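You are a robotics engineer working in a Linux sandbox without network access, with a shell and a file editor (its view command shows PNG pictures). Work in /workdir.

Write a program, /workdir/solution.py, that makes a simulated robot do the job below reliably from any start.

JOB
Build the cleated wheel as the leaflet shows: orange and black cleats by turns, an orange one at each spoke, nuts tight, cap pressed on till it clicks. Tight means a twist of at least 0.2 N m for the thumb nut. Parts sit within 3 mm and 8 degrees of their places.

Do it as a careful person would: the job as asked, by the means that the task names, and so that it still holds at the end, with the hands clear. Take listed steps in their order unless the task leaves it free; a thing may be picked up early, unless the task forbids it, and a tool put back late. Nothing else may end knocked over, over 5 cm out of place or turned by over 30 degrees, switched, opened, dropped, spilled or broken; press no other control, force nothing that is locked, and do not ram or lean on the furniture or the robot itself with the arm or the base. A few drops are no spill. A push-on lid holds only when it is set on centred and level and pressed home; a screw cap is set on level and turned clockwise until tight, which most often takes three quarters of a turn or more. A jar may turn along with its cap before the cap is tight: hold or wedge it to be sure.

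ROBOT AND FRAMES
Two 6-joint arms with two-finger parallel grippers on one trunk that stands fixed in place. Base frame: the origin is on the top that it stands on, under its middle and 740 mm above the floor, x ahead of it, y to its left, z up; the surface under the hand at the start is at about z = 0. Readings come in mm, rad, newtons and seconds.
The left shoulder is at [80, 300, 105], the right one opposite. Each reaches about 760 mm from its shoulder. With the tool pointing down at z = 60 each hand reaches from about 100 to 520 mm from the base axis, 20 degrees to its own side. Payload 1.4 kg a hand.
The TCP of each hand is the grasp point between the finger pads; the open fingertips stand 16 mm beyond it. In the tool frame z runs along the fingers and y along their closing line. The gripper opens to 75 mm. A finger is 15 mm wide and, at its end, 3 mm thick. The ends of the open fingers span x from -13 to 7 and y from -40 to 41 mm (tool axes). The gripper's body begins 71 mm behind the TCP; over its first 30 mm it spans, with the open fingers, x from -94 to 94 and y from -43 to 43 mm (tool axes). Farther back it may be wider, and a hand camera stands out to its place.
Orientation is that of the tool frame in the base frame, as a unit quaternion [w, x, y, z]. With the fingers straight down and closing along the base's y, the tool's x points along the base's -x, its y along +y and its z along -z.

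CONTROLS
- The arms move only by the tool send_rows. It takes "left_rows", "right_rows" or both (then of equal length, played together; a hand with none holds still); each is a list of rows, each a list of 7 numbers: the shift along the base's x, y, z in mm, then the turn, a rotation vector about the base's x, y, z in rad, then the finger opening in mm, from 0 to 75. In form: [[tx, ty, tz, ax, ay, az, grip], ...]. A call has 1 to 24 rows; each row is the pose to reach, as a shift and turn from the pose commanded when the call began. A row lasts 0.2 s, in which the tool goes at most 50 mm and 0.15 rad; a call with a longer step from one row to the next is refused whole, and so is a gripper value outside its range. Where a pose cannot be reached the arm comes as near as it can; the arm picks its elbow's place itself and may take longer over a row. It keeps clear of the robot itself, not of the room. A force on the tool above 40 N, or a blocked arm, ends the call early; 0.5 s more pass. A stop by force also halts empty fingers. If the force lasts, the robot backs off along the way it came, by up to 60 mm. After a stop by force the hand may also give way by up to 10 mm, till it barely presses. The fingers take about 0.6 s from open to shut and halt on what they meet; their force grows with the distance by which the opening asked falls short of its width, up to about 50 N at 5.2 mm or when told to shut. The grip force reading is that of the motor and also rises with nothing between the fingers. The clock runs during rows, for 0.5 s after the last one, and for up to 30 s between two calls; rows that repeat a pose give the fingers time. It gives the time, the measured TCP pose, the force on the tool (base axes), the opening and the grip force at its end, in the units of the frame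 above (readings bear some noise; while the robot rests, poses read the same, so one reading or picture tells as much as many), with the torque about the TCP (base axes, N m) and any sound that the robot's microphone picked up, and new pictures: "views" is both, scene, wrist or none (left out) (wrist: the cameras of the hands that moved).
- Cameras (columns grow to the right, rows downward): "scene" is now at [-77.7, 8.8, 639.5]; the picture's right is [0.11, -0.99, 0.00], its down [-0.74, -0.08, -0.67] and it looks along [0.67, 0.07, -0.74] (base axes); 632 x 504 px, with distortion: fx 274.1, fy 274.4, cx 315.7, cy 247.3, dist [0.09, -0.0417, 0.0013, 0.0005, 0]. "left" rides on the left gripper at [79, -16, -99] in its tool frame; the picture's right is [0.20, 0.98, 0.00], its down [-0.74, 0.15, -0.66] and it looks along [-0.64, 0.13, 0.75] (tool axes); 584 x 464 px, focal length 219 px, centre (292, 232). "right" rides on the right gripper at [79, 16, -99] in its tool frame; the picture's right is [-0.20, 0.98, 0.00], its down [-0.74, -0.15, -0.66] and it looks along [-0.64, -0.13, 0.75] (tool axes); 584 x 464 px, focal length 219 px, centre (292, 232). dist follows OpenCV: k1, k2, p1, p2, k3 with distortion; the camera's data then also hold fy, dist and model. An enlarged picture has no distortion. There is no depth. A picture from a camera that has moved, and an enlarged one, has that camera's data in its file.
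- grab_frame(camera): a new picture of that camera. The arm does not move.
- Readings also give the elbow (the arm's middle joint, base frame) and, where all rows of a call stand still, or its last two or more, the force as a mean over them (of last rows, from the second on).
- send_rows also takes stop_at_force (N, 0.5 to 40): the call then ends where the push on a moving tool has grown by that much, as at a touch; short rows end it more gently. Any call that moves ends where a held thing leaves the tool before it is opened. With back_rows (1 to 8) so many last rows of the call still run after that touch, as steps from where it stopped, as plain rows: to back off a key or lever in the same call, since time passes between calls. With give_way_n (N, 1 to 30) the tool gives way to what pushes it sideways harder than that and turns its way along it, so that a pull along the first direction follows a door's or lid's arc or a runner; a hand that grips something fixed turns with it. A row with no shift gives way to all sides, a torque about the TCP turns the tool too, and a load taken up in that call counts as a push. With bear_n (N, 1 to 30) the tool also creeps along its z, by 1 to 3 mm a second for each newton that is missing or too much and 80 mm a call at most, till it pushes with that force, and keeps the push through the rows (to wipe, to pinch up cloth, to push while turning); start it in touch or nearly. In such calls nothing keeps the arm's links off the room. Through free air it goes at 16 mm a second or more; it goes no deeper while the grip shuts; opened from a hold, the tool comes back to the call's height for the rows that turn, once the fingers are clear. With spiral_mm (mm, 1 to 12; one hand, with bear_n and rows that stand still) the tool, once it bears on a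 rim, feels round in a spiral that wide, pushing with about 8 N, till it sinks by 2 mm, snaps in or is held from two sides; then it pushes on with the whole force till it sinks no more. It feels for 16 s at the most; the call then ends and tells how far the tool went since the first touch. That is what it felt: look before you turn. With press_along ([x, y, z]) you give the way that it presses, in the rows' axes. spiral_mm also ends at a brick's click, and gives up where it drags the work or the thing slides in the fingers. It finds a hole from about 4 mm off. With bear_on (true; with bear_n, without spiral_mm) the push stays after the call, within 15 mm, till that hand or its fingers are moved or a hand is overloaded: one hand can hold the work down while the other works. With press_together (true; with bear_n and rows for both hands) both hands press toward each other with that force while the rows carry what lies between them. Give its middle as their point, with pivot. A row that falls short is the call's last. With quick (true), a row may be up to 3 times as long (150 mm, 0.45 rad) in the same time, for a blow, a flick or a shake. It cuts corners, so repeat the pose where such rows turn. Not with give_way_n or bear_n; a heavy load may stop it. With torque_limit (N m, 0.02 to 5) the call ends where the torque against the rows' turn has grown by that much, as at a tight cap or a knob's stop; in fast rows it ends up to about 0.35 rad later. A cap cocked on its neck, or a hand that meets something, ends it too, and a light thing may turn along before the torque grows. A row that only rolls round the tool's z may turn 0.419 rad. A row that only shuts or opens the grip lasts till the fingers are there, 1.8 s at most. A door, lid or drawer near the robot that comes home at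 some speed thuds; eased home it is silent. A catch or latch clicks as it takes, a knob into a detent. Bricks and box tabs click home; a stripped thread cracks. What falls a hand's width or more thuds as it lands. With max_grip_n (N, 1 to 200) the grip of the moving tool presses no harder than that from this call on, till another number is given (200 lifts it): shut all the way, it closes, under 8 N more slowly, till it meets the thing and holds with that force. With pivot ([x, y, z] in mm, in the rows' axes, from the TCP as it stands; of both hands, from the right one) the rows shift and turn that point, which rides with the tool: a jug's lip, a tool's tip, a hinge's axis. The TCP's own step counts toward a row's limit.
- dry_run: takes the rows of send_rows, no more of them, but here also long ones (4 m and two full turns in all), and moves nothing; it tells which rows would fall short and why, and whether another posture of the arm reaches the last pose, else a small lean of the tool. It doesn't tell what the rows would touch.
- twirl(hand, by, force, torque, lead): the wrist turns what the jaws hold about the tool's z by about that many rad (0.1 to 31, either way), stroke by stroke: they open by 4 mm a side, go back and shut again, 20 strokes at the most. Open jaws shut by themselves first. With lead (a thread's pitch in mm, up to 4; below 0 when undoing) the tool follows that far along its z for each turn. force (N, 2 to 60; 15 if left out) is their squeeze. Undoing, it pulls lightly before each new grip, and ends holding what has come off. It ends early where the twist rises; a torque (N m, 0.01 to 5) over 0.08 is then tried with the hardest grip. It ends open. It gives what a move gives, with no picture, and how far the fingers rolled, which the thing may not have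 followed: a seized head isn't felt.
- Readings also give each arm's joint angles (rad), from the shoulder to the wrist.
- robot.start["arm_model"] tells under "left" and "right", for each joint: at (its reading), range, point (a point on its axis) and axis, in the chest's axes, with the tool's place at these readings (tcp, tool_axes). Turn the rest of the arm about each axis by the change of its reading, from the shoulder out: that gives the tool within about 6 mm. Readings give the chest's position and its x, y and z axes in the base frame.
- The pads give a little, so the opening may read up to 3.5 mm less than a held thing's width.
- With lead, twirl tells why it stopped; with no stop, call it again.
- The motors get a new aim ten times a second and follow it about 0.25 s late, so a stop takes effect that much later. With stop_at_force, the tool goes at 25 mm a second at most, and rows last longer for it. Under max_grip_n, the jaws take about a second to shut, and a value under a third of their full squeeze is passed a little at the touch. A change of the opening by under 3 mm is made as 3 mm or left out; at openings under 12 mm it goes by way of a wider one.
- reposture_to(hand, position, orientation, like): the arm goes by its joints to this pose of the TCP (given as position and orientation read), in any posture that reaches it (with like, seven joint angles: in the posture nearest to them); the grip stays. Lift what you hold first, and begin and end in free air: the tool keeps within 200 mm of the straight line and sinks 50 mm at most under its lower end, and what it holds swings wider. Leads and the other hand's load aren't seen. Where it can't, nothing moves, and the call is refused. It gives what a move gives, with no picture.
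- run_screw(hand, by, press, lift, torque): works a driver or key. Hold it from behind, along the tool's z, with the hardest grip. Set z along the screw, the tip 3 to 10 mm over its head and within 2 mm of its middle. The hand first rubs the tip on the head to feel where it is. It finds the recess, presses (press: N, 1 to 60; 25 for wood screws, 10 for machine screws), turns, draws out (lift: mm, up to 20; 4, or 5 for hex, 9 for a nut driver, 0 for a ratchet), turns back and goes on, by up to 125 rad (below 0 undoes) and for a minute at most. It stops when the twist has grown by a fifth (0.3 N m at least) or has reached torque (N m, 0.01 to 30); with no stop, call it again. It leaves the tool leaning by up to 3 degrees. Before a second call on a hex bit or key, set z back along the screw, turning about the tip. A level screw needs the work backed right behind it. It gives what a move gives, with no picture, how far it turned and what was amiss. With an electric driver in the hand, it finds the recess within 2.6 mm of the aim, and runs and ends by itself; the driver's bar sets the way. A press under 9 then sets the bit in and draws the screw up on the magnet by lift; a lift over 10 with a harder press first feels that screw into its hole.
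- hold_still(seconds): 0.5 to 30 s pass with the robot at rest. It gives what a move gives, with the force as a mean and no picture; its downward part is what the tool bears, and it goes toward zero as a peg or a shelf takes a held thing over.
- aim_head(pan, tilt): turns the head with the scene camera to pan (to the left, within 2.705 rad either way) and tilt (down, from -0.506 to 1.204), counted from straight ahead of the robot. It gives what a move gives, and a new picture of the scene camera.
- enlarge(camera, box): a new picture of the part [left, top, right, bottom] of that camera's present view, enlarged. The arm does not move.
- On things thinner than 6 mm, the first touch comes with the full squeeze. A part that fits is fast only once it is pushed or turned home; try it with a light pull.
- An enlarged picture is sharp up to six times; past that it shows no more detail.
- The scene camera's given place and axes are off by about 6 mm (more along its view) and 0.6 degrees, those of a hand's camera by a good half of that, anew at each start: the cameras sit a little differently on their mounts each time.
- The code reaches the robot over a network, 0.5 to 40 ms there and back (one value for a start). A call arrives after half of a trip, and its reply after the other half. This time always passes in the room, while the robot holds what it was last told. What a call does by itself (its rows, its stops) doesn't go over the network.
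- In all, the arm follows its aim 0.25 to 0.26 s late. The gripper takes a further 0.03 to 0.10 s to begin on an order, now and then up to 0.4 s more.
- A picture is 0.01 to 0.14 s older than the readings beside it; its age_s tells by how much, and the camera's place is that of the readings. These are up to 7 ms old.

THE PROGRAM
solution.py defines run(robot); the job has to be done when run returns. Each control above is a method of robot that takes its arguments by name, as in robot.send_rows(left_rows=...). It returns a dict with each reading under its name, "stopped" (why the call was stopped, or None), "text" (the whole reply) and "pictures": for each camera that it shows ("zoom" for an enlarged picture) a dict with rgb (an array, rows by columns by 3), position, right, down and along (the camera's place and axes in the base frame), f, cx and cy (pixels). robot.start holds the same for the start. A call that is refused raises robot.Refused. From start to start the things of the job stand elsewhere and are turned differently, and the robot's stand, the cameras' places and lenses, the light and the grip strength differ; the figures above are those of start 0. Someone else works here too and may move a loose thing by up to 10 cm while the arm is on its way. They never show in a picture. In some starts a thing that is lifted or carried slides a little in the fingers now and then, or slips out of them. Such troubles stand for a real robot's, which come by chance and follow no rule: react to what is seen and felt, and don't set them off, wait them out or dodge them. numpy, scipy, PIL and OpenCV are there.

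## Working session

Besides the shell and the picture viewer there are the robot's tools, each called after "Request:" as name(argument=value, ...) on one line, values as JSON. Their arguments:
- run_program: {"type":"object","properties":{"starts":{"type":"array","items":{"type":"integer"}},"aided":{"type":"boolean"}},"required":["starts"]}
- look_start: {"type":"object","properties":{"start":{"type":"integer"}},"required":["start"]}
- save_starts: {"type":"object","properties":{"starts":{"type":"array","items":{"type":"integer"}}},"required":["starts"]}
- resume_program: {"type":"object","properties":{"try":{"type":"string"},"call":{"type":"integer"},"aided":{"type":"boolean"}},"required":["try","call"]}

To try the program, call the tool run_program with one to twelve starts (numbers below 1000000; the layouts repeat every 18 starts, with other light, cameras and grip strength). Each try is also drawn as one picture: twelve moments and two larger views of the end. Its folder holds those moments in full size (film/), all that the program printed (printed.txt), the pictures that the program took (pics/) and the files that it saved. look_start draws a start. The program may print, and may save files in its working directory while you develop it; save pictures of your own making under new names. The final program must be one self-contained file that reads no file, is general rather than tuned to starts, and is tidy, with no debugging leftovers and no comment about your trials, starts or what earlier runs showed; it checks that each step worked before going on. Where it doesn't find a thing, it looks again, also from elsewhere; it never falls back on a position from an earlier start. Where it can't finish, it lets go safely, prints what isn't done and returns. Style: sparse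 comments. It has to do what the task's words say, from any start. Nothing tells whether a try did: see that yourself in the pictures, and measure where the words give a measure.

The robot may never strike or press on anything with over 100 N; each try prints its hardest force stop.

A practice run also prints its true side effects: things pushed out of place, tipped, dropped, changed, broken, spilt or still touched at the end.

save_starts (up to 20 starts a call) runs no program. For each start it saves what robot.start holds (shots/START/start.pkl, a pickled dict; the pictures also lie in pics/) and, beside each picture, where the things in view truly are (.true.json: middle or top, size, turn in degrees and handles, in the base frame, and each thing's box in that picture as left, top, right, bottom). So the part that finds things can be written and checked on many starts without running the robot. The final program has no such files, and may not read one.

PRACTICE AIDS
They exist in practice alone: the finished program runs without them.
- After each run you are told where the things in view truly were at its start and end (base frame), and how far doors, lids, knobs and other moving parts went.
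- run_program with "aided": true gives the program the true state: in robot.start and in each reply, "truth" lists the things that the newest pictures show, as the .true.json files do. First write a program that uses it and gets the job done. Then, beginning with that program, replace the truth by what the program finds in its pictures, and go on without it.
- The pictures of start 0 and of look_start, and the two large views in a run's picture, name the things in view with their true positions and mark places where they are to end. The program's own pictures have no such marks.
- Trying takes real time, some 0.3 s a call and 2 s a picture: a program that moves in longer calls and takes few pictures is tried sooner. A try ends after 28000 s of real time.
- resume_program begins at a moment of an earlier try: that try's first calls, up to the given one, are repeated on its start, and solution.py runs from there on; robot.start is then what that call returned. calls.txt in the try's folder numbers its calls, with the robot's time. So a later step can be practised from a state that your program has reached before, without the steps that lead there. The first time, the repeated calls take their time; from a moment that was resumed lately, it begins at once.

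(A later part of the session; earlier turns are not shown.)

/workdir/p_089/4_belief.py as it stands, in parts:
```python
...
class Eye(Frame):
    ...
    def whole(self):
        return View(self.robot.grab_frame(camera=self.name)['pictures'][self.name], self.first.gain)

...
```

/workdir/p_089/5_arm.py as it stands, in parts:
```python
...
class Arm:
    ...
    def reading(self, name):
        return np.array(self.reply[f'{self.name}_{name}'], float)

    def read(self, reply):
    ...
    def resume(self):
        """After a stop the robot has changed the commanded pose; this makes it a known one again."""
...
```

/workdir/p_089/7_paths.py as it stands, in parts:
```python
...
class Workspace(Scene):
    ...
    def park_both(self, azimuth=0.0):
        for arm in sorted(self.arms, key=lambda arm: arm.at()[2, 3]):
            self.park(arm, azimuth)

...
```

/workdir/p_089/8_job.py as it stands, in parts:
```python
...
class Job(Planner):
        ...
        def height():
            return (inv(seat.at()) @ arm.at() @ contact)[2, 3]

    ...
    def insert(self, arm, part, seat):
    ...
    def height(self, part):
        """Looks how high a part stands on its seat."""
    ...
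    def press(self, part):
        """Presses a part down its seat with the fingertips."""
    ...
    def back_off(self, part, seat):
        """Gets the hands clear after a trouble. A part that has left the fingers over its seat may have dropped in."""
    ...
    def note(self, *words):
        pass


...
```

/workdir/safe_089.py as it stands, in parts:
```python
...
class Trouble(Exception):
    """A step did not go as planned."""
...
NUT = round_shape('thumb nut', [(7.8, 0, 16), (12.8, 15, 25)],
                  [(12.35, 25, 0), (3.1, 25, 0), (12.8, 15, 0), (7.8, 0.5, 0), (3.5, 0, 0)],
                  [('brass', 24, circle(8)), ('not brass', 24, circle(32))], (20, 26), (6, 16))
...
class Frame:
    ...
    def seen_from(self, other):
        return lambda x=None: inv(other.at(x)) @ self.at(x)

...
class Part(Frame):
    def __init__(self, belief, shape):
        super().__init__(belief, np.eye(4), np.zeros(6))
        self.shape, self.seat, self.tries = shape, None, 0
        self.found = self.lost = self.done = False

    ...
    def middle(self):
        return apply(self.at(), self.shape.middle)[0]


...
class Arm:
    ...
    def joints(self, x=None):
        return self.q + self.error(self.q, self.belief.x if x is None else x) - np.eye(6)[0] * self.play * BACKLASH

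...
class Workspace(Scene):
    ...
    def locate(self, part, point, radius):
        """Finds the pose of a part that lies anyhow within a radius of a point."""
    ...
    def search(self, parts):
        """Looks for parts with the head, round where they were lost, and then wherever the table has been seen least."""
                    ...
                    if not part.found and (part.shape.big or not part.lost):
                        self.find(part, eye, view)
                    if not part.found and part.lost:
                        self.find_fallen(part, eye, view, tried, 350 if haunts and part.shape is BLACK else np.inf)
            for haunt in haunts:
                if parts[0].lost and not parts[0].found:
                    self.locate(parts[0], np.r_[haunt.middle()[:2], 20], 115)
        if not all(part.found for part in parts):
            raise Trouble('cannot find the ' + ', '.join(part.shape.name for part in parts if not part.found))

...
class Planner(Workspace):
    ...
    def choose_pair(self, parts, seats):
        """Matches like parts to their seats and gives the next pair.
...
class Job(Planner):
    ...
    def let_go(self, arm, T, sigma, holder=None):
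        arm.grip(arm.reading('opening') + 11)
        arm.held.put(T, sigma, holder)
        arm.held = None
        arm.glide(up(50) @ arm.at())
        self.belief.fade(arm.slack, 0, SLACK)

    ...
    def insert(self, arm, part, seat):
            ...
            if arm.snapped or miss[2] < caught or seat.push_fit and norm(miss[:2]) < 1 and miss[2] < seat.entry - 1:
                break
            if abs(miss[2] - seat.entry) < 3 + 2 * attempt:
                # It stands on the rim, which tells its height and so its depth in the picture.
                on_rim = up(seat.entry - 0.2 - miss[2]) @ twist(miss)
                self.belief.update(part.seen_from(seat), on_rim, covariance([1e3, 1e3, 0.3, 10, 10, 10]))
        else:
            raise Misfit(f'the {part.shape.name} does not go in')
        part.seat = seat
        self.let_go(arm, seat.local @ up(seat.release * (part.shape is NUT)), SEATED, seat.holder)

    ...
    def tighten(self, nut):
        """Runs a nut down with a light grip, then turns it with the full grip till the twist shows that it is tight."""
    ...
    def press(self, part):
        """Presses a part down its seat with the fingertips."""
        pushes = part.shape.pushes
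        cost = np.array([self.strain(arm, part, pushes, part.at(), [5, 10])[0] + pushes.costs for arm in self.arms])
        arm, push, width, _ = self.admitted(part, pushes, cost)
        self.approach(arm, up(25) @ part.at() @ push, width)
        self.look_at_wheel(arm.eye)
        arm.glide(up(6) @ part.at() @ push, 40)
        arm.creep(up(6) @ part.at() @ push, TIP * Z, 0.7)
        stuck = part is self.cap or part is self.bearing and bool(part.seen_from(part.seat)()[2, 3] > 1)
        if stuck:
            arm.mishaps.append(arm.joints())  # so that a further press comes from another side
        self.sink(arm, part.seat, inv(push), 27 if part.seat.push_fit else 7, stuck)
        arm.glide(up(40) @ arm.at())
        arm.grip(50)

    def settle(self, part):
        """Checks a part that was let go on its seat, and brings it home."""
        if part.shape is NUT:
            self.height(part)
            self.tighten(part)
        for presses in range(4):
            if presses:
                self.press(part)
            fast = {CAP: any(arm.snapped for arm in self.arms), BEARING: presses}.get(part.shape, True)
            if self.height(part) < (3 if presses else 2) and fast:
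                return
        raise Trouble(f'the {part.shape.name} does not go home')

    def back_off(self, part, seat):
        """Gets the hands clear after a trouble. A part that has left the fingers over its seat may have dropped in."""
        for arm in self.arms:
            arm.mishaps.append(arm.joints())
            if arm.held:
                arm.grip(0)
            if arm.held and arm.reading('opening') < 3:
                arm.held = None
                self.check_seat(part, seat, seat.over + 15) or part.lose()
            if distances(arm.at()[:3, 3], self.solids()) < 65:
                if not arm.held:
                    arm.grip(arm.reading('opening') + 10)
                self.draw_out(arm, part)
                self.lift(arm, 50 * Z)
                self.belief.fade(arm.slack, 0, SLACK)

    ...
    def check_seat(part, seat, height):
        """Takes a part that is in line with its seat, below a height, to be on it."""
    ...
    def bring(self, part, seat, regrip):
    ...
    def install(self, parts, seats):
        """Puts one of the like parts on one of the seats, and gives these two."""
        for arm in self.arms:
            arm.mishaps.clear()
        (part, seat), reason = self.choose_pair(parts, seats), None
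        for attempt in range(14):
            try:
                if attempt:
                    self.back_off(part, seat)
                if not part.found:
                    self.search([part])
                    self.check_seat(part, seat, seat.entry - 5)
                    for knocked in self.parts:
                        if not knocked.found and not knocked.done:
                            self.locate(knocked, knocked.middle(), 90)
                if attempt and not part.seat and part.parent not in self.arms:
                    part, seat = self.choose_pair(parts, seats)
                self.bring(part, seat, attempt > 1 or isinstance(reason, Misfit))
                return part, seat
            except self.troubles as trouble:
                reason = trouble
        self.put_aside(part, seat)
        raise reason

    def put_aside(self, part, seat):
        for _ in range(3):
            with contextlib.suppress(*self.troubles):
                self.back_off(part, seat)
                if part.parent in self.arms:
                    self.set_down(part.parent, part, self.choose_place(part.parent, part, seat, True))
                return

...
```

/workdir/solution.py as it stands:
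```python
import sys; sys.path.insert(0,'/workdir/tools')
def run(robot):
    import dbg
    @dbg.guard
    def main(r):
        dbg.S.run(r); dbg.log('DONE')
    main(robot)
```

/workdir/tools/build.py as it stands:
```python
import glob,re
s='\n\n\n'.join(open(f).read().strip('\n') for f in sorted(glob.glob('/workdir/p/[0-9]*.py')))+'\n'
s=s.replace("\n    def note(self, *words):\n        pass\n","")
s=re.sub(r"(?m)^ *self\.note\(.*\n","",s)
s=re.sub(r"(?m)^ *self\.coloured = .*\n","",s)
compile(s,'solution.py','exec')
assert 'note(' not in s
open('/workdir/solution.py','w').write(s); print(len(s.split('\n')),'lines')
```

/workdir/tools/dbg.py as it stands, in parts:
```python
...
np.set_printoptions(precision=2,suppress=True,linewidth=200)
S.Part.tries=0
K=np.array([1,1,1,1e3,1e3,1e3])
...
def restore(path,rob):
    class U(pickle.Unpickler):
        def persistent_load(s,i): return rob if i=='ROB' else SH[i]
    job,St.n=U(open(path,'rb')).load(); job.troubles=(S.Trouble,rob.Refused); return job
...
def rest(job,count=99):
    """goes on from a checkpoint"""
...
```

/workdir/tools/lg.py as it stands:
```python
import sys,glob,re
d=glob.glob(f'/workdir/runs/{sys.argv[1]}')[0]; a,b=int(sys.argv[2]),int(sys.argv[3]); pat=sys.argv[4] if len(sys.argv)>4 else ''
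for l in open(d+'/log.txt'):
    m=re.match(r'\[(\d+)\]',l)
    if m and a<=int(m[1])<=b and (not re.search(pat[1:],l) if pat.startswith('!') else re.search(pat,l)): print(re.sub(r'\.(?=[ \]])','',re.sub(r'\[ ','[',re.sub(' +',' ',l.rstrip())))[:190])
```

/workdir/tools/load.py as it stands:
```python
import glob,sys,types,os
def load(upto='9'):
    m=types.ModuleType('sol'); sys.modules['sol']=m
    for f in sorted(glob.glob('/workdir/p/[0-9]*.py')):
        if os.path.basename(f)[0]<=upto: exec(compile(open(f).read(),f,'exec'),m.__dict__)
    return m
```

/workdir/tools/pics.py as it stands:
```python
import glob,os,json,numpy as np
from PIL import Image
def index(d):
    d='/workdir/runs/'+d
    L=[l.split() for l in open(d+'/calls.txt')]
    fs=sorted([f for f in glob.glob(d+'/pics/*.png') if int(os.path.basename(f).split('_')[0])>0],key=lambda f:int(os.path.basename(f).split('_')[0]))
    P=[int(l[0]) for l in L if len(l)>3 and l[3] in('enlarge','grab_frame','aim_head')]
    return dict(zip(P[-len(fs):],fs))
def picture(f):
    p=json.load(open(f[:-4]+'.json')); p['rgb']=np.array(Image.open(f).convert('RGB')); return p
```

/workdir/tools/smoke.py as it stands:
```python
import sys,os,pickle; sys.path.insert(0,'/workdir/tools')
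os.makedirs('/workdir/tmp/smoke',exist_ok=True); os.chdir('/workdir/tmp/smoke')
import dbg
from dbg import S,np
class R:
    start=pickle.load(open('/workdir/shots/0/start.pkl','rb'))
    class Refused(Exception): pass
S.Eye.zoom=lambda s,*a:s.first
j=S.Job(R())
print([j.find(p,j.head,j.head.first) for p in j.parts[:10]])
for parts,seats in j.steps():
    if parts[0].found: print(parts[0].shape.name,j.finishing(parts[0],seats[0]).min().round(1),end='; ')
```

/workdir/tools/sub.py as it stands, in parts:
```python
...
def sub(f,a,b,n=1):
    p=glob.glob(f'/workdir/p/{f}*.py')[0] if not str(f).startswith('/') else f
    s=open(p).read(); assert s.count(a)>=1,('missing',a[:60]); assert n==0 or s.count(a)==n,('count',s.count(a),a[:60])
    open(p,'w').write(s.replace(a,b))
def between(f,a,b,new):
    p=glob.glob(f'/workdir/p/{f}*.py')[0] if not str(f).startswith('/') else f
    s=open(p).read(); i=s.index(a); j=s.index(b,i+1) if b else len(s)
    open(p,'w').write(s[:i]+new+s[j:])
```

```bash
cd /workdir && cp safe_089.py solution.py; for r in 090_start314 090_start329; do echo $r; grep CHECKPOINT runs/$r/log.txt | tail -3 | tr '\n' ' '; echo; n=$(grep CHECKPOINT runs/$r/log.txt | tail -3 | head -1 | awk '{print $3}'); python3 tools/lg.py $r $n 2000 'SINK|SEATED|PLAN|TROUBLE' | cut -c1-110; done
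```

```text
090_start314
[1080] CHECKPOINT  1080 cpu 107 [1194] CHECKPOINT  1194 cpu 111 [1247] CHECKPOINT  1247 cpu 114 
[1080] SEATED [-0.05 0.09 -0.13 -0.18 0.24 0 ]
[1086] PLAN bearing 1.7 left 2 20.0 [0 0 50 0 0 20]
[1112] SINK 0 32.5 [-1.5 0.5 3.4] 8
[1113] SINK 3 30.3 [-0.3 1.6 4 ] 8
[1114] SINK 6 27.9 [-1.4 1.9 6.5] 8
[1115] SINK 9 27.4 [-0.4 0.4 12.7] 8
[1116] SINK 12 25.0 [-1.2 1.4 13.1] 8
[1117] SINK 15 23.7 [-1.1 0.2 17.5] 8
[1118] SINK 18 17.2 [-1.1 0.5 18.5] 8
[1119] SINK 18 8.6 [-2.5 0.5 17 ] 8
[1120] SINK 18 5.6 [-1.3 0.8 18.1] 8
[1122] SINK 12 5.2 [-2.4 3.1 11.8] 7
[1124] SINK 15 3.8 [-0.7 0.1 17.9] 7
[1126] SINK 18 -2.0 [-1.1 0.9 17.8] 7
[1128] SINK 18 -2.3 [-1.7 0.9 20.9] 7
[1130] SINK 18 -1.7 [-1.2 0.7 17.7] 6
[1132] SINK 21 -2.5 [-2.4 1.4 21.3] 6
[1134] SINK 21 -3.2 [0.2 2 22.3] 5
[1136] SINK 21 -4.0 [-1.2 0.5 20.8] 4
[1138] SINK 21 -4.1 [-0.3 2.8 22.8] 3
[1140] SINK 21 -4.0 [-1.1 -1 22.5] 2
[1141] SINK 21 -2.7 [-1.8 2.4 22.4] 1
[1150] SEATED [0.27 -0.06 1.49 0.66 0.52 0.01]
[1155] PLAN bearing 0.57 right 0 0.0 [0 0 50 0 0 20]
[1168] SINK 0 1.5 [0.4 1.1 2 ] 8
[1169] SINK 0 1.6 [-0.3 1.3 4.5] 8
[1170] SINK 3 0.9 [-1.9 1.1 9 ] 8
[1171] SINK 6 0.3 [-2.1 1.7 10.8] 8
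[1172] SINK 9 0.0 [-2.2 1.2 15.7] 8
[1173] SINK 12 -0.6 [-2 1.1 16.1] 8
[1174] SINK 15 -1.3 [-2.7 0.6 20.3] 8
[1175] SINK 18 -4.3 [-2.6 0.9 23.6] 8
[1176] SINK 21 -6.6 [-3.3 1.9 25.8] 8
[1177] SINK 24 -7.1 [-3.1 2.2 30 ] 8
[1177] SINK 18 -7.1 [-3.1 2.2 30 ] 7
[1179] SINK 18 -4.8 [-0.5 -1.3 23.2] 6
[1181] SINK 21 -6.8 [-2.2 0.1 25 ] 6
[1183] SINK 24 -7.4 [-2.4 1.2 30.4] 6
[1183] SINK 24 -7.4 [-2.4 1.2 30.4] 5
[1185] SINK 24 -7.1 [-1.4 0 27.9] 4
[1185] SINK 24 -7.1 [-1.4 0 27.9] 3
[1187] SINK 24 -7.2 [-0.6 0.1 30.4] 2
[1188] SINK 24 -7.2 [-2.3 1.3 28 ] 1
[1194] SEATED [0.3 0.08 -0.2 0.67 0.53 0.01]
[1200] PLAN cap 1.75 left 2 20.0 [0 0 50 0 0 20]
[1231] SINK 0 3.5 [-1 1.2 -0.8] 8
[1232] SINK 0 1.4 [1 -0.2 2.4] 8
[1233] SINK 3 0.6 [0.4 0 6.3] 8
[1234] SINK 6 -0.4 [-0.4 0.6 10.2] 8
[1235] SINK 9 -1.2 [-0.6 0.3 13 ] 8
[1236] SINK 12 -1.8 [-1.5 1.5 15.1] 8
[1237] SINK 15 -2.5 [-0.9 2 17.4] 8
[1238] SINK 18 -3.9 [-1.9 1.9 19.2] 8
[1247] SEATED [-0.02 0.06 -0.09 0.59 -0.18 0 ]
090_start329
[1025] CHECKPOINT  1025 cpu 77 [1123] CHECKPOINT  1123 cpu 81 [1172] CHECKPOINT  1172 cpu 85 
[1025] SEATED [-0.16 0.23 -0.14 0.35 -1.3 0.02]
[1031] PLAN bearing 1.69 right 1 10.0 [0 0 50 0 0 20]
[1058] SINK 0 30.7 [-0.9 0.4 6.2] 8
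[1059] SINK 3 29.3 [-0.1 0.6 7.3] 8
[1060] SINK 6 28.2 [-0.6 0.1 12.9] 8
[1061] SINK 9 26.7 [-1 0.3 12.4] 8
[1062] SINK 12 25.8 [-0.5 -0.4 16.6] 8
[1063] SINK 15 20.8 [-0.8 -0.1 16.4] 8
[1064] SINK 15 17.1 [-1 0.5 16.5] 8
[1065] SINK 15 12.7 [-0.4 -0.9 16.5] 8
[1066] SINK 15 9.1 [-0.2 1.1 19.8] 8
[1067] SINK 15 8.9 [-1.2 -0.8 21 ] 8
[1069] SINK 9 8.3 [-1.2 0.4 15.3] 7
[1071] SINK 12 7.9 [-1.4 0 17.1] 7
[1073] SINK 15 3.5 [-0.6 1.1 15.9] 7
[1075] SINK 15 -0.9 [0.7 0 17.3] 7
[1077] SINK 15 -1.3 [0.8 -0.6 21.5] 7
[1079] SINK 15 -1.4 [-0.5 -0.6 19.2] 6
[1081] SINK 15 -1.3 [-0.8 -0.2 19.1] 5
[1083] SINK 15 -1.5 [-0.1 -1.5 20.5] 4
[1085] SINK 15 -1.4 [0.3 -0.7 20.6] 3
[1087] SINK 15 -1.6 [-0.5 -0.1 21.5] 2
[1088] SINK 15 -1.5 [-0.3 -1.1 21.5] 1
[1097] SEATED [-0.17 0.37 0.31 -0.03 -0.16 -0.01]
[1102] PLAN bearing 0.58 right 0 0.0 [0 0 50 0 0 20]
[1109] SINK 0 1.5 [-0.8 -0.6 0.8] 1
[1110] SINK 0 1.2 [0.8 0.1 8.8] 1
[1111] SINK 3 1.0 [0.4 -2.9 11.4] 1
[1112] SINK 6 0.8 [-0.1 -1.6 12.3] 1
[1113] SINK 9 0.6 [0.1 -0.9 16.1] 1
[1114] SINK 12 0.2 [0.3 -2.7 18.9] 1
[1115] SINK 15 -0.1 [-0.4 -1.9 21.4] 1
[1116] SINK 18 -2.3 [-0.2 -1.6 24.1] 1
[1117] SINK 21 -4.4 [-0.3 -1.3 27.5] 1
[1123] SEATED [-0.29 0.38 0.35 0.22 -0.36 -0.01]
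[1126] PLAN cap 1.28 right 1 10.0 [0 0 50 0 0 20]
[1161] SINK 0 0.8 [-1 -0.4 5.3] 8
[1162] SINK 3 0.4 [-0.8 0.1 8.8] 8
[1163] SINK 6 -0.8 [-0.4 -0.7 10.5] 8
[1172] SEATED [0.07 0.13 -0.12 0.34 -0.46 0 ]
```

```bash
cd /workdir && python3 - <<'E'
import sys; sys.path.insert(0,'tools')
from pics import index
for r,a in(('089_start314',1000),('089_start329',1020)):
    ix=index(r)
    print([(k,v.split('/')[-1][:-9]) for k,v in ix.items() if a<=k])
E
cat > tools/exp_bear.py <<'E'
import sys,os,re; sys.path.insert(0,'/workdir/tools')
def run(robot):
    import dbg
    from dbg import S,log,np,K,cv2
    @dbg.guard
    def main(r):
        job=dbg.restore('/workdir/runs/090_start314/ck/1194.pkl',r)
        def truth():
            job.head.whole()
            print([(t['name'] if 'name' in t else '',t.get('middle')) for t in dbg.St.truth if any(w in str(t) for w in('bearing','plate','drum'))])
        for arm in job.arms:
            arm.read(r.start); arm.opening=float(arm.reading('opening')); arm.resume()
        b=job.bearing
        print('h',job.height(b)); truth(); print(dbg.St.truth[-2])
        sink=S.Job.sink
        for most in (31,35,35):
            S.Job.sink=lambda s,arm,seat,contact,m,wiggle=True:sink(s,arm,seat,contact,most,wiggle)
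            try: job.press(b)
            except S.Trouble as t: print(t); job.back_off(b,b.seat)
            h=job.height(b); print(most,'h',h); truth()
            if h<0.8: break
        job.park_both(); truth()
    main(robot)
E
cp tools/exp_bear.py solution.py
```

```text
[(1000, '1056'), (1001, '1057'), (1011, '1067'), (1012, '1068'), (1042, '1098'), (1043, '1099'), (1046, '1102'), (1047, '1103'), (1048, '1104'), (1057, '1114'), (1091, '1148'), (1092, '1149'), (1093, '1150'), (1100, '1157'), (1135, '1193'), (1136, '1194'), (1137, '1195'), (1144, '1202'), (1181, '1240'), (1182, '1241'), (1183, '1242'), (1192, '1251'), (1194, '1253'), (1196, '1255'), (1200, '1259'), (1203, '1262'), (1204, '1263'), (1205, '1264'), (1207, '1266'), (1208, '1267'), (1210, '1269'), (1211, '1270'), (1212, '1271'), (1233, '1292'), (1234, '1293'), (1235, '1294'), (1238, '1297'), (1239, '1298'), (1240, '1299')]
[(1020, '1075'), (1021, '1076'), (1023, '1078'), (1024, '1079'), (1025, '1080'), (1029, '1084'), (1030, '1085'), (1061, '1116'), (1062, '1117'), (1065, '1121'), (1066, '1122'), (1067, '1123'), (1076, '1132'), (1111, '1167'), (1112, '1168'), (1113, '1169'), (1120, '1176'), (1122, '1178'), (1124, '1181'), (1128, '1185'), (1131, '1188'), (1132, '1189'), (1133, '1190'), (1135, '1192'), (1136, '1193'), (1138, '1195'), (1139, '1196'), (1140, '1197'), (1146, '1203'), (1147, '1204'), (1148, '1205'), (1151, '1208'), (1152, '1209'), (1153, '1210')]
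```

Request:
resume_program(try="089_start314", call=1183, aided=true)

```text
start 314: the program ran to its end; ended at 1245 s after 53 calls; force stops 0; side effects: none; picture: runs/091_start314/film.png
truly, at the start (base frame, mm): wheel drum middle [223.0, 218.0, 23.0], turned -88.0 degrees; tall cleat middle [205.0, -206.0, 27.0], turned -89.0 degrees; low cleat middle [206.0, -306.0, 27.0], turned -89.0 degrees; tall cleat middle [205.0, -256.0, 27.0], turned -89.0 degrees; low cleat middle [206.0, -356.0, 27.0], turned -89.0 degrees; tall cleat middle [255.0, -206.0, 27.0], turned -89.0 degrees; low cleat middle [256.0, -306.0, 27.0], turned -89.0 degrees; tall cleat middle [255.0, -256.0, 27.0], turned -89.0 degrees; low cleat middle [256.0, -356.0, 27.0], turned -89.0 degrees; tall cleat middle [305.0, -205.0, 27.0], turned -89.0 degrees; low cleat middle [306.0, -305.0, 27.0], turned -89.0 degrees; tall cleat middle [305.0, -255.0, 27.0], turned -89.0 degrees; low cleat middle [306.0, -355.0, 27.0], turned -89.0 degrees; clamp plate middle [389.0, 438.0, 8.0], turned -83.0 degrees; flanged bearing middle [448.0, 328.0, 11.0], turned -118.0 degrees; thumb nut middle [385.0, -366.0, 13.0], turned -56.0 degrees
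truly, at the end (base frame, mm): wheel drum middle [275.0, -75.0, 58.0], turned 150.0 degrees; tall cleat middle [236.0, -144.0, 58.0], turned -120.0 degrees; low cleat middle [209.0, -38.0, 58.0], turned 150.0 degrees; tall cleat middle [197.0, -76.0, 58.0], turned -177.0 degrees; low cleat middle [339.0, -38.0, 58.0], turned 27.0 degrees; tall cleat middle [353.0, -75.0, 58.0], turned 0.0 degrees; low cleat middle [209.0, -113.0, 58.0], turned -149.0 degrees; tall cleat middle [314.0, -8.0, 58.0], turned 57.0 degrees; low cleat middle [274.0, 0.0, 58.0], turned 87.0 degrees; tall cleat middle [235.0, -8.0, 58.0], turned 120.0 degrees; low cleat middle [275.0, -151.0, 58.0], turned -90.0 degrees; tall cleat middle [314.0, -143.0, 58.0], turned -60.0 degrees; low cleat middle [340.0, -113.0, 58.0], turned -33.0 degrees; clamp plate middle [275.0, -75.0, 89.0], turned 150.0 degrees; flanged bearing middle [275.0, -75.0, 96.0], turned 136.0 degrees; thumb nut middle [299.0, -117.0, 98.0], turned -13.0 degrees
h 1.5961360873545658
[('wheel drum', None), ('clamp plate', None), ('flanged bearing', None)]
{'name': 'thumb nut', 'centre': [227.0, -75.0, 98.0], 'size': [26.0, 26.0, 25.0], 'yaw': 66.0, 'tilt': 0, 'foot_top_z': [85.0, 110.0]}
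31 h 0.002714428063953278
[('wheel drum', None), ('clamp plate', None), ('flanged bearing', None)]
[('wheel drum', None), ('clamp plate', None), ('flanged bearing', None)]
```

```bash
cd /workdir && cp safe_089.py solution.py; python3 tools/lg.py 091_start314 0 3000 'SINK|SEATED|PLAN|TROUBLE' | cut -c1-110; grep -l "stopped" runs/087_*/log.txt; for r in runs/087_*; do grep -B6 "TROUBLE.*force" $r/log.txt | grep -E "SINK|TROUBLE" | cut -c1-140; done; cat tools/sub.py
```

```text
[1199] SEATED [0.22 0.01 1.6 1.09 0.66 0.01]
[1203] PLAN bearing 0.57 right 0 0.0 [0 0 50 0 0 20]
[1209] SINK 0 2.7 [-0.7 -0.3 1.9] 8
[1210] SINK 0 2.4 [0 -0.9 6.9] 8
[1211] SINK 3 1.9 [-0.5 -1.7 9.8] 8
[1212] SINK 6 1.6 [1.2 -1.6 11.3] 8
[1213] SINK 9 1.2 [0.1 -3.2 13 ] 8
[1214] SINK 12 0.3 [-0.7 -0.3 17.8] 8
[1215] SINK 15 -0.2 [-0.6 -2.3 20.7] 8
[1216] SINK 18 -1.8 [0.1 -1.7 21.5] 8
[1217] SINK 21 -5.8 [0 -2.5 22.7] 8
[1218] SINK 21 -6.2 [1.1 -1.4 25.2] 8
[1219] SINK 24 -6.8 [0.4 -0.8 28.3] 8
[1220] SINK 27 -7.1 [1 -1.6 31.7] 8
[1222] SINK 21 -5.8 [-1.2 -1.7 25.7] 7
[1224] SINK 24 -7.1 [0.4 -1.8 28.7] 7
[1226] SINK 27 -7.5 [-1.1 0.7 33.5] 7
[1228] SINK 27 -7.1 [1 -2.4 32.3] 6
[1230] SINK 27 -7.4 [0.4 -0.4 29.6] 5
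[1232] SINK 30 -8.0 [0.6 0.6 36.4] 5
[1232] SINK 30 -8.0 [0.6 0.6 36.4] 4
[1234] SINK 30 -8.0 [-0.3 1.3 35.7] 3
[1234] SINK 30 -8.0 [-0.3 1.3 35.7] 2
[1235] SINK 30 -7.7 [0.9 -0.5 32.9] 1
[1241] SEATED [0.24 0.06 0 1.63 0.83 0.01]
runs/087_start300/log.txt
runs/087_start303/log.txt
runs/087_start305/log.txt
runs/087_start310/log.txt
runs/087_start311/log.txt
[1356] SINK 24 -2.0 [-0.9  0.7 26.1] 5
[1358] SINK 27 -2.5 [-1.7  1.4 31.5] 5
[1360] SINK 27 -3.6 [ 0.3 -0.9 29.8] 4
[1363] TROUBLE the right arm stopped: stopped in row 8 (right hand): the force on the tool passed its limit at 44 N (the readings are from a
[1073] SINK 24 4.5 [-3.   1.5 28.4] 7
[1075] SINK 24 4.6 [-0.8 -0.7 27.7] 6
[1077] SINK 24 4.4 [-2.8  1.2 27. ] 5
[1080] TROUBLE the right arm stopped: stopped in row 8 (right hand): the force on the tool passed its limit at 47 N (the readings are from a
[1091] SINK 24 0.5 [ 1.4 -0.2 27.4] 7
[1093] SINK 24 -0.2 [ 0.3 -1.7 24.6] 6
[1095] SINK 27 -1.5 [ 1.  -3.2 30.5] 6
[1098] TROUBLE the right arm stopped: stopped in row 3 (right hand): the force on the tool passed its limit at 42 N (the readings are from a
import glob
def sub(f,a,b,n=1):
    p=glob.glob(f'/workdir/p/{f}*.py')[0] if not str(f).startswith('/') else f
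    s=open(p).read(); assert s.count(a)>=1,('missing',a[:60]); assert n==0 or s.count(a)==n,('count',s.count(a),a[:60])
    open(p,'w').write(s.replace(a,b))
def between(f,a,b,new):
    p=glob.glob(f'/workdir/p/{f}*.py')[0] if not str(f).startswith('/') else f
    s=open(p).read(); i=s.index(a); j=s.index(b,i+1) if b else len(s)
    open(p,'w').write(s[:i]+new+s[j:])
```

```bash
cd /workdir && cat > solution.py <<'E'
def run(robot):
    s=robot.start
    print([l[:200] for l in s['text'].split('\n') if not l.startswith(('right_','chest','head'))])
    for k in range(3):
        r=robot.grab_frame(camera='scene')
        print(r['time_s'] if 'time_s' in r else '',[t['centre'] for t in r['truth'] if t['name']=='low cleat' and abs(t['centre'][2]-58)>2])
        robot.hold_still(seconds=0.5)
E
```

```text
(no output)
```

Request:
resume_program(try="089_start318", call=1064, aided=true)

```text
start 318: the program ran to its end; ended at 991 s after 6 calls; force stops 0; side effects: none; picture: runs/092_start318/film.png
truly, at the start (base frame, mm): wheel drum middle [229.0, 211.0, 23.0], turned -86.0 degrees; tall cleat middle [156.0, -224.0, 27.0], turned -66.0 degrees; low cleat middle [196.0, -316.0, 27.0], turned -66.0 degrees; tall cleat middle [176.0, -270.0, 27.0], turned -66.0 degrees; low cleat middle [216.0, -361.0, 27.0], turned -66.0 degrees; tall cleat middle [202.0, -204.0, 27.0], turned -66.0 degrees; low cleat middle [242.0, -295.0, 27.0], turned -66.0 degrees; tall cleat middle [222.0, -250.0, 27.0], turned -66.0 degrees; low cleat middle [262.0, -341.0, 27.0], turned -66.0 degrees; tall cleat middle [247.0, -184.0, 27.0], turned -66.0 degrees; low cleat middle [288.0, -275.0, 27.0], turned -66.0 degrees; tall cleat middle [267.0, -230.0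, 27.0], turned -66.0 degrees; low cleat middle [308.0, -321.0, 27.0], turned -66.0 degrees; clamp plate middle [195.0, 391.0, 8.0], turned -89.0 degrees; flanged bearing middle [513.0, 319.0, 11.0], turned -73.0 degrees; thumb nut middle [436.0, -327.0, 13.0], turned -74.0 degrees
truly, at the end (base frame, mm): wheel drum middle [275.0, -75.0, 58.0], turned 150.0 degrees; tall cleat middle [314.0, -143.0, 58.0], turned -61.0 degrees; low cleat middle [354.0, -529.0, 7.0], turned 54.0 degrees; tall cleat middle [314.0, -8.0, 58.0], turned 60.0 degrees; low cleat middle [340.0, -113.0, 58.0], turned -30.0 degrees; tall cleat middle [196.0, -75.0, 58.0], turned -180.0 degrees; low cleat middle [274.0, -151.0, 58.0], turned -90.0 degrees; tall cleat middle [235.0, -143.0, 58.0], turned -120.0 degrees; low cleat middle [275.0, 0.0, 58.0], turned 91.0 degrees; tall cleat middle [236.0, -7.0, 58.0], turned 120.0 degrees; low cleat middle [209.0, -113.0, 58.0], turned -150.0 degrees; tall cleat middle [353.0, -76.0, 58.0], turned 0.0 degrees; low cleat middle [210.0, -38.0, 58.0], turned 149.0 degrees; clamp plate middle [195.0, 391.0, 8.0], turned -89.0 degrees; flanged bearing middle [513.0, 319.0, 11.0], turned -73.0 degrees; thumb nut middle [193.0, -441.0, 13.0], turned -117.0 degrees
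['time_s: 987.9', 'left_position: [120.5, 118.1, 207.4]', 'left_orientation: [-0.154, 0.159, 0.908, -0.356]', 'left_contact_force: [-0.3, -0.9, 0.8]', 'left_moment: [0.0, -0.04, -0.01]', 'left_opening: 0.0', 'left_grip_force: 41.8', 'left_joint angles: [0.546, -0.284, 0.0, 1.967, 1.496, 0.777, 0.183]', 'left_elbow: [13.9, 327.9, 357.9]', "left joints allow a turn about the tool's z of: [2.443, -0.698]"]
 [[354.0, -529.0, 7.0]]
 [[354.0, -529.0, 7.0]]
 [[354.0, -529.0, 7.0]]
```

```bash
cd /workdir && cp safe_089.py solution.py; ls runs/092_start318/pics runs/092_start318/film; sed -n 1,200p p/2_shapes.py | grep -n -A40 "^class Holds" | head -60; grep -n -A48 "^def cleat" p/2_shapes.py
```

```text
runs/092_start318/film:
00_0s.png
01_40s.png
02_87s.png
03_122s.png
04_180s.png
05_276s.png
06_379s.png
07_590s.png
08_690s.png
09_808s.png
10_988s.png
11_991s.png

runs/092_start318/pics:
1123_scene.json
1123_scene.png
1125_scene.json
1125_scene.png
1127_scene.json
1127_scene.png
11:class Holds:
12-    """Ways to put the fingers to a part: tool poses in the part's frame, with the width between the pads and a cost."""
13-
14-    def __init__(self, poses=()):
15-        self.poses, self.widths, self.costs = np.reshape(poses, (-1, 4, 4)), np.zeros(len(poses)), np.zeros(len(poses))
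16-
17-    def add(self, point, width, yaws, tilts, pad=10.0, edge=0.0, cost=0.0, rolls=(0,)):
18-        """The point comes to lie between the fingers, pad mm beyond the TCP and edge mm toward the camera."""
19-        yaw, tilt, roll = lattice(yaws, np.radians(tilts), np.radians(rolls)).T
20-        poses = shift(point) @ turn(Z, yaw) @ turn(Y, np.pi - tilt) @ turn(Z, roll) @ shift((-edge, 0, -pad))
21-        self.poses = np.vstack([self.poses, poses])
22-        self.widths, self.costs = np.r_[self.widths, 0 * yaw + width], np.r_[self.costs, 0 * yaw + cost]
23-
24-
25-class Shape:
26-    """A kind of part: edges to fit, a height field that hides them, colours to find it by, solids to keep clear of."""
27-
28-    def __init__(self, name, reach, pitch, middle=(0, 0, 0), turns=1):
29-        self.name, self.reach, self.pitch, self.turns = name, reach, pitch, turns
30-        self.middle, self.symmetry, self.big = np.array(middle, float), turn(Z, angles(turns)), reach > 50
31-        axis = np.arange(-reach, reach + CELL, CELL, dtype='f4')
32-        self.x, self.y = axis[:, None], axis[None]
33-        self.low = np.full((len(axis), len(axis)), 1e3, 'f4')
34-        self.high = -self.low
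35-        self.span = (0, 0)
36-        self.edges = np.zeros((0, 7))
37-        self.tubes, self.fillets, self.colours, self.solids = [], [], [], []
38-        self.grips, self.pushes, self.weight = Holds(), Holds(), 0.3
39-        self.rests = [shift(-self.middle * (1, 1, 0))]
40-
41-    def fill(self, mask, low, high):
42-        mask = cv2.erode(mask.astype('u1'), np.ones((3, 3), 'u1'), borderValue=0) > 0
43-        self.low = np.where(mask, np.minimum(self.low, low + CELL), self.low).astype('f4')
44-        self.high = np.where(mask, np.maximum(self.high, high - CELL), self.high).astype('f4')
45-        self.span = (self.low.min(), self.high.max())
46-
47-    def within(self, r, at=(0, 0)):
48-        return np.hypot(self.x - at[0], self.y - at[1]) < r
49-
50-    def inside(self, outline):
51-        corners = np.round((np.array(outline)[:, ::-1] + self.reach) / CELL).astype('i4')
221:def cleat_shape(name, length, colour, dip):
222-    s = Shape(name, 26, 1.5, (length / 2, 0, 22.5))
223-    half = np.array([(0, -6), (4, -6), (4, -3), (10, -3), (10, -7), (length, -3.5)])
224-    outline = np.vstack([half, half[::-1] * (1, -1), half[:1]])
225-    faces = unit(np.cross(level(np.diff(outline, axis=0), 0), Z))
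226-    for a, b, face in zip(outline, outline[1:], faces):
227-        s.fillet((*a, 45), (*b, 45), face, Z, 0.8)
228-        s.fillet((*a, 0), (*b, 0), face, -Z, 0.8)
229-    s.pitch = 2.5
230-    for k in (0, 1, 4, 5, 6, 7, 10, 11):
231-        s.fillet((*outline[k], 0), (*outline[k], 45), faces[k - 1], faces[k], 0.8)
232-    s.fill(cv2.erode(s.inside(outline).astype('u1'), None), 0.2, 44.8)
233-    s.solid(0, 45, half=(5, 7), at=(5, 0))
234-    s.solid(0, 45, half=(length / 2, 3.5), at=(length / 2, 0))
235-    s.colours = [(colour, 45, [(2, -3), (2, 3), (7, 0), (13, -3), (13, 3), (length - 3, 0)])]
236-    s.symmetry = shift(s.middle) @ turn(X, angles(2)) @ shift(-s.middle)
237-    s.grips.add((10, 0, 37), 14, angles(2), range(-20, 41, 10))
238-    s.grips.add((length / 2, 0, 37), length, both_ways(np.pi / 2), range(-20, 41, 10), cost=0.25)
239-    for z, tilts, cost in ((36, (48, 54, 60), 0.5), (24, (75, 90), 0.5), (38, (70, 80, 90, 105), 0.8)):
240-        s.grips.add((10, 0, z), 14, angles(2), both_ways(*tilts), pad=11, cost=cost)
241-        s.grips.add((length / 2, 0, z), length, both_ways(*np.pi / 2 + np.array([0, dip, -dip])), both_ways(*tilts), pad=11, cost=cost)
242-    s.grips.add((10, 0, 22.5), 45, angles(24), [90], pad=11, cost=0.8, rolls=[90])
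243-    for z, (yaw, tilt) in itertools.product((22.5, 30, 38), ((0, 90), (np.pi, -90))):
244-        s.grips.add((4.5, 0, z), 12, [yaw], [tilt], pad=11, cost=1.2)
245-        s.grips.add((10, 0, z), 14, [yaw], [-tilt], pad=13, cost=1.5)
246-    s.pressed_at((7, 0, 45), 0)
247-    for attitude in (turn(Y, dip) @ turn(X, np.pi / 2), turn(Y, np.pi / 2), turn(Y, -np.pi / 2)):
248-        s.lies(attitude)
249-    return s
250-
251-
252-def rack_shape():
253-    s = Shape('cleat holder', 103, 4, (0, 0, 10))
254-    s.outline(box(99.6, 74.8), 4)
255-    s.solid(0, 4, half=(100, 75))
256-    s.fill(s.inside(box(99.6, 74.8)), 0, 3)
257-    for at in POCKETS:
258-        outer, inner = box(15.9, 10.9) + at, box(13.5, 8) + at
259-        s.outline(outer, 12.7, 1)
260-        s.outline(inner, 12.7, -1)
261-        s.fill(s.inside(outer) & ~s.inside(inner), 4, 12.7)
262-        s.solid(0, 13, half=(16, 11), at=at)
263-    s.colours = [('orange', 38, POCKETS[:6]), ('dark', 38, POCKETS[6:]),
264-                 ('not table', 4, lattice((-94, -50, 0, 50, 94), (-68, -25, 25, 68))),
265-                 ('not dark', 4, lattice((-50, 0, 50), (-68, -25, 25, 68)))]
266-    return s
267-
268-
269-def plate_shape():
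```

View /workdir/runs/092_start318/film.png

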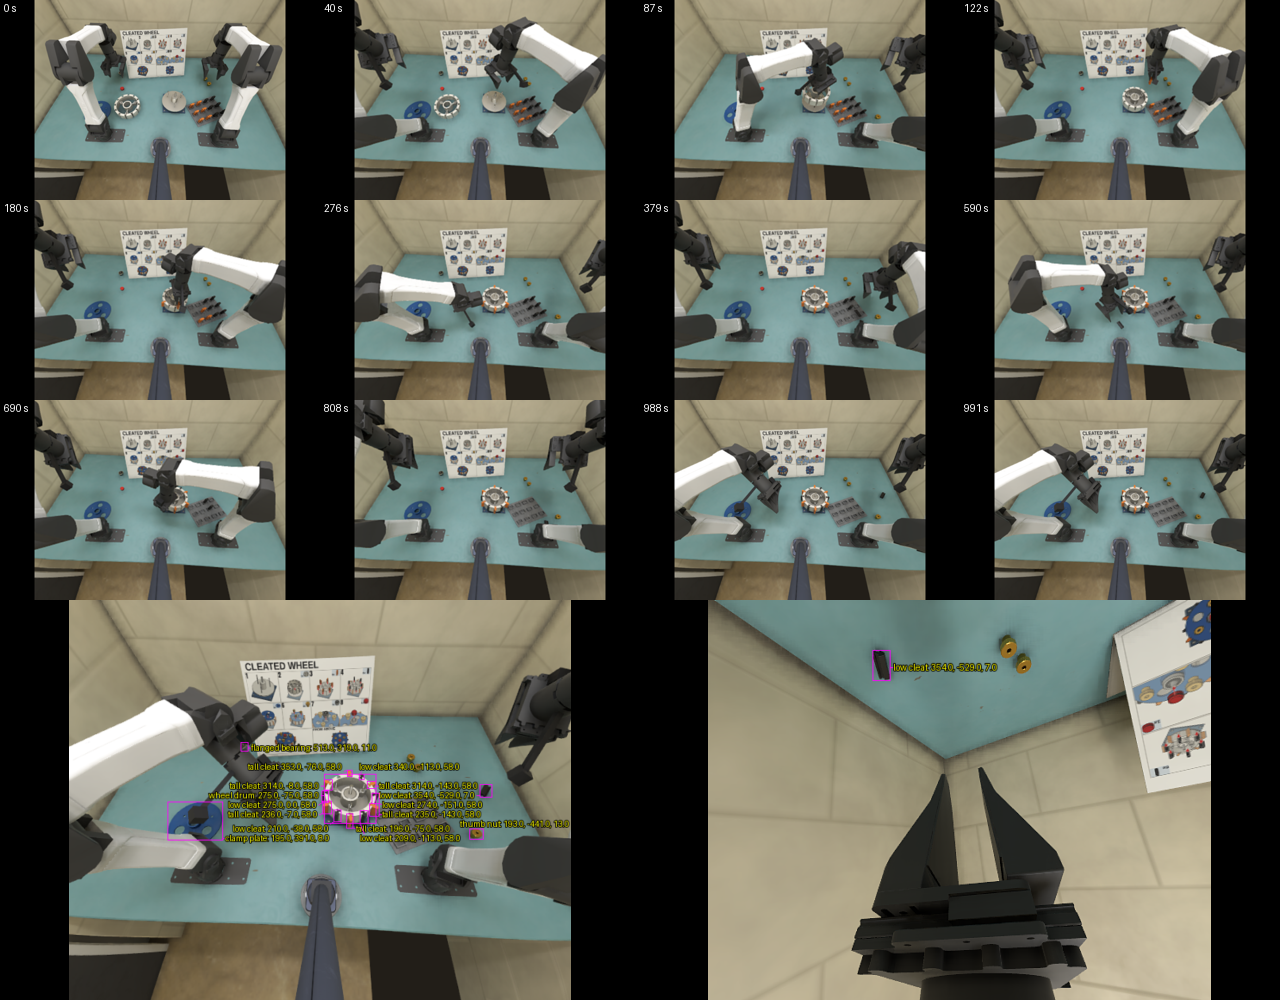

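```bash
cd /workdir && for f in $(grep -l "cannot find" runs/*/log.txt); do echo $f $(grep -c "TROUBLE cannot find" $f) $(tail -3 $f | grep -c DONE) $(head -c 60 $(dirname $f)/printed.txt | tr '\n' ' '); done; grep -n -B1 -A3 "Trouble)\|class Trouble" p/1_geometry.py; sed -n 1,30p p/1_geometry.py
```

```text
runs/034_start3/log.txt 4 0 Traceback (most recent call last): File "/workdir/tools/db
runs/036_start9/log.txt 0 0 Traceback (most recent call last): File "/workdir/tools/db
runs/041_start2/log.txt 0 0 rch(self.parts[3:10]) ~~~~~~~~~~~^^^^^^^^^^^^^^^^^^ Fi
runs/055_start14/log.txt 2 1 skipped black cleat /workdir/p/8_job.py:96: RuntimeWarning:
runs/055_start15/log.txt 5 1 skipped orange cleat skipped black cleat
runs/055_start16/log.txt 7 1 skipped orange cleat skipped black cleat skipped thumb nut /
runs/055_start19/log.txt 1 1 skipped black cleat
runs/058_start16/log.txt 2 1 skipped bearing skipped cap
runs/069_start120/log.txt 0 0 h(self.parts[3:10]) ~~~~~~~~~~~^^^^^^^^^^^^^^^^^^ File
runs/079_start237/log.txt 1 1 skipped black cleat
21-
22:class Trouble(Exception):
23-    """A step did not go as planned."""
24-
25-
26:class Misfit(Trouble):
27-    """A part did not go in as it is held."""
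28-
29-
30:class NoWay(Trouble):
31-    """A move was not begun."""
32-
33-
"""Builds the cleated wheel: drum, orange cleats, black cleats, clamp plate, thumb nuts, bearing, cap.

Lengths are in mm, angles in rad, poses are 4 x 4 matrices. One Kalman filter holds the errors of the arms and
cameras and the poses of the parts; it is fed by fitting the parts' edges to the pictures.
"""
import contextlib
import functools
import itertools

import cv2
import numpy as np
from numpy.linalg import inv, norm, solve
from scipy import ndimage
from scipy.optimize import linear_sum_assignment
from scipy.spatial.transform import Rotation

cv2.setNumThreads(1)
X, Y, Z = np.eye(3)
RANDOM = np.random.default_rng(0)


class Trouble(Exception):
    """A step did not go as planned."""


class Misfit(Trouble):
    """A part did not go in as it is held."""


class NoWay(Trouble):
```

```bash
cd /workdir && python3 - <<'E'
import sys; sys.path.insert(0,'tools')
from sub import sub,between
sub(1,'''class NoWay(Trouble):''','''class Missing(Trouble):
    """A part was not found anywhere on the table."""


class NoWay(Trouble):''')
sub(7,"raise Trouble('cannot find the '","raise Missing('cannot find the '")
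sub(4,"self.shape, self.seat, self.tries = shape, None, 0","self.shape, self.seat, self.tries, self.presses = shape, None, 0, 0")
between(8,"    def settle(self, part):","    def back_off(",'''    def is_home(self, part):
        height = self.height(part)
        if part is self.bearing:
            return part.presses > 0 and height < (1.2 if part.presses < 6 else 3)
        clicked = part is not self.cap or any(arm.snapped for arm in self.arms)
        return clicked and height < (3 if part.presses else 2)

    def settle(self, part):
        """Checks a part that was let go on its seat, and brings it home."""
        if part.shape is NUT:
            self.height(part)
            self.tighten(part)
        for attempt in range(4):
            if attempt:
                self.press(part)
            if self.is_home(part):
                return
        raise Trouble(f'the {part.shape.name} does not go home')

''')
sub(8,'''            arm.mishaps.append(arm.joints())  # so that a further press comes from another side
''','''            arm.mishaps.append(arm.joints())  # so that a further press comes from another side
        part.presses += 1
''')
sub(8,'''        part.seat = seat
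        self.let_go(''','''        part.seat, part.presses = seat, 0
        self.let_go(''')
between(8,"        (part, seat), reason = self.choose_pair","    def put_aside(",'''        (part, seat), reasons = self.choose_pair(parts, seats), []
        while len(reasons) < 14 and sum(isinstance(reason, Missing) for reason in reasons) < 3:
            try:
                if reasons:
                    self.back_off(part, seat)
                if not part.found:
                    self.search([part])
                    self.check_seat(part, seat, seat.entry - 5)
                    for knocked in self.parts:
                        if not knocked.found and not knocked.done:
                            self.locate(knocked, knocked.middle(), 90)
                if reasons and not part.seat and part.parent not in self.arms:
                    part, seat = self.choose_pair(parts, seats)
                self.bring(part, seat, len(reasons) > 1 or any(isinstance(reason, Misfit) for reason in reasons))
                return part, seat
            except self.troubles as trouble:
                self.note('TROUBLE', trouble)
                reasons.append(trouble)
        self.put_aside(part, seat)
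        raise reasons[-1]

''')
E
sed -i 's/^S.Part.tries=0/S.Part.tries=S.Part.presses=0/' tools/dbg.py
python3 tools/build.py; diff safe_089.py solution.py; python3 tools/smoke.py 2>&1 | tail -3
cat > tools/exp_bear.py <<'E'
import sys,os,re; sys.path.insert(0,'/workdir/tools')
def run(robot):
    import dbg
    from dbg import S,log,np,K,cv2
    @dbg.guard
    def main(r):
        job=dbg.restore('/workdir/runs/090_start329/ck/1123.pkl',r)
        for arm in job.arms:
            arm.read(r.start); arm.opening=float(arm.reading('opening')); arm.resume()
        b=job.bearing; b.presses=1; b.done=False
        job.install([b],[b.seat]); print('presses',b.presses,'h',b.seen_from(b.seat)()[2,3])
        dbg.rest(job); job.park_both(); print('DONE')
    main(robot)
E
cp solution.py cand_093.py; cp tools/exp_bear.py solution.py
```

```text
2184 lines
29a30,33
> class Missing(Trouble):
>     """A part was not found anywhere on the table."""
> 
> 
776c780
<         self.shape, self.seat, self.tries = shape, None, 0
---
>         self.shape, self.seat, self.tries, self.presses = shape, None, 0, 0
1613c1617
<             raise Trouble('cannot find the ' + ', '.join(part.shape.name for part in parts if not part.found))
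---
>             raise Missing('cannot find the ' + ', '.join(part.shape.name for part in parts if not part.found))
1977c1981
<         part.seat = seat
---
>         part.seat, part.presses = seat, 0
2041a2046
>         part.presses += 1
2045a2051,2057
>     def is_home(self, part):
>         height = self.height(part)
>         if part is self.bearing:
>             return part.presses > 0 and height < (1.2 if part.presses < 6 else 3)
>         clicked = part is not self.cap or any(arm.snapped for arm in self.arms)
>         return clicked and height < (3 if part.presses else 2)
> 
2051,2052c2063,2064
<         for presses in range(4):
<             if presses:
---
>         for attempt in range(4):
>             if attempt:
2054,2055c2066
<             fast = {CAP: any(arm.snapped for arm in self.arms), BEARING: presses}.get(part.shape, True)
<             if self.height(part) < (3 if presses else 2) and fast:
---
>             if self.is_home(part):
2115,2116c2126,2127
<         (part, seat), reason = self.choose_pair(parts, seats), None
<         for attempt in range(14):
---
>         (part, seat), reasons = self.choose_pair(parts, seats), []
>         while len(reasons) < 14 and sum(isinstance(reason, Missing) for reason in reasons) < 3:
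2118c2129
<                 if attempt:
---
>                 if reasons:
2126c2137
<                 if attempt and not part.seat and part.parent not in self.arms:
---
>                 if reasons and not part.seat and part.parent not in self.arms:
2128c2139
<                 self.bring(part, seat, attempt > 1 or isinstance(reason, Misfit))
---
>                 self.bring(part, seat, len(reasons) > 1 or any(isinstance(reason, Misfit) for reason in reasons))
2131c2142
<                 reason = trouble
---
>                 reasons.append(trouble)
2133c2144
<         raise reason
---
>         raise reasons[-1]
[True, True, True, False, False, True, True, True, True, False]
drum 0.8; thumb nut 0.6; bearing 0.7; cap 0.6; 
```

Request:
resume_program(try="089_start329", call=1113)

```text
start 329: the program ran to its end; ended at 1147 s after 92 calls; force stops 0; side effects: none; picture: runs/093_start329/film.png
truly, at the start (base frame, mm): wheel drum middle [120.0, -107.0, 23.0], turned -15.0 degrees; tall cleat middle [413.0, -284.0, 27.0], turned -62.0 degrees; low cleat middle [460.0, -372.0, 27.0], turned -62.0 degrees; tall cleat middle [436.0, -328.0, 27.0], turned -62.0 degrees; low cleat middle [484.0, -416.0, 27.0], turned -62.0 degrees; tall cleat middle [457.0, -260.0, 27.0], turned -62.0 degrees; low cleat middle [504.0, -348.0, 27.0], turned -62.0 degrees; tall cleat middle [480.0, -304.0, 27.0], turned -62.0 degrees; low cleat middle [528.0, -392.0, 27.0], turned -62.0 degrees; tall cleat middle [501.0, -237.0, 27.0], turned -62.0 degrees; low cleat middle [548.0, -325.0, 27.0], turned -62.0 degrees; tall cleat middle [524.0, -281.0, 27.0], turned -62.0 degrees; low cleat middle [572.0, -369.0, 27.0], turned -62.0 degrees; clamp plate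 middle [-72.0, 185.0, 8.0], turned -53.0 degrees; flanged bearing middle [45.0, 103.0, 11.0], turned -65.0 degrees; thumb nut middle [546.0, -497.0, 13.0], turned -46.0 degrees
truly, at the end (base frame, mm): wheel drum middle [318.0, -212.0, 58.0], turned -45.0 degrees; tall cleat middle [338.0, -288.0, 58.0], turned -75.0 degrees; low cleat middle [265.0, -159.0, 58.0], turned 133.0 degrees; tall cleat middle [297.0, -137.0, 58.0], turned 108.0 degrees; low cleat middle [337.0, -140.0, 58.0], turned 75.0 degrees; tall cleat middle [373.0, -156.0, 58.0], turned 46.0 degrees; low cleat middle [390.0, -192.0, 58.0], turned 15.0 degrees; tall cleat middle [393.0, -232.0, 58.0], turned -17.0 degrees; low cleat middle [371.0, -265.0, 58.0], turned -49.0 degrees; tall cleat middle [242.0, -192.0, 58.0], turned 164.0 degrees; low cleat middle [245.0, -232.0, 58.0], turned -165.0 degrees; tall cleat middle [263.0, -267.0, 58.0], turned -135.0 degrees; low cleat middle [299.0, -285.0, 58.0], turned -105.0 degrees; clamp plate middle [318.0, -213.0, 89.0], turned 75.0 degrees; flanged bearing middle [318.0, -212.0, 96.0], turned -137.0 degrees; thumb nut middle [284.0, -246.0, 98.0], turned -36.0 degrees
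presses 2 h 0.38350702093569566
DONE
```

```bash
cd /workdir && python3 tools/build.py && cmp solution.py cand_093.py && md5sum solution.py && grep -n "note(\|coloured = coloured\|open(" solution.py
```

```text
2184 lines
71d5a1d5bb0417cb294bf17b4ac952c6  solution.py
```

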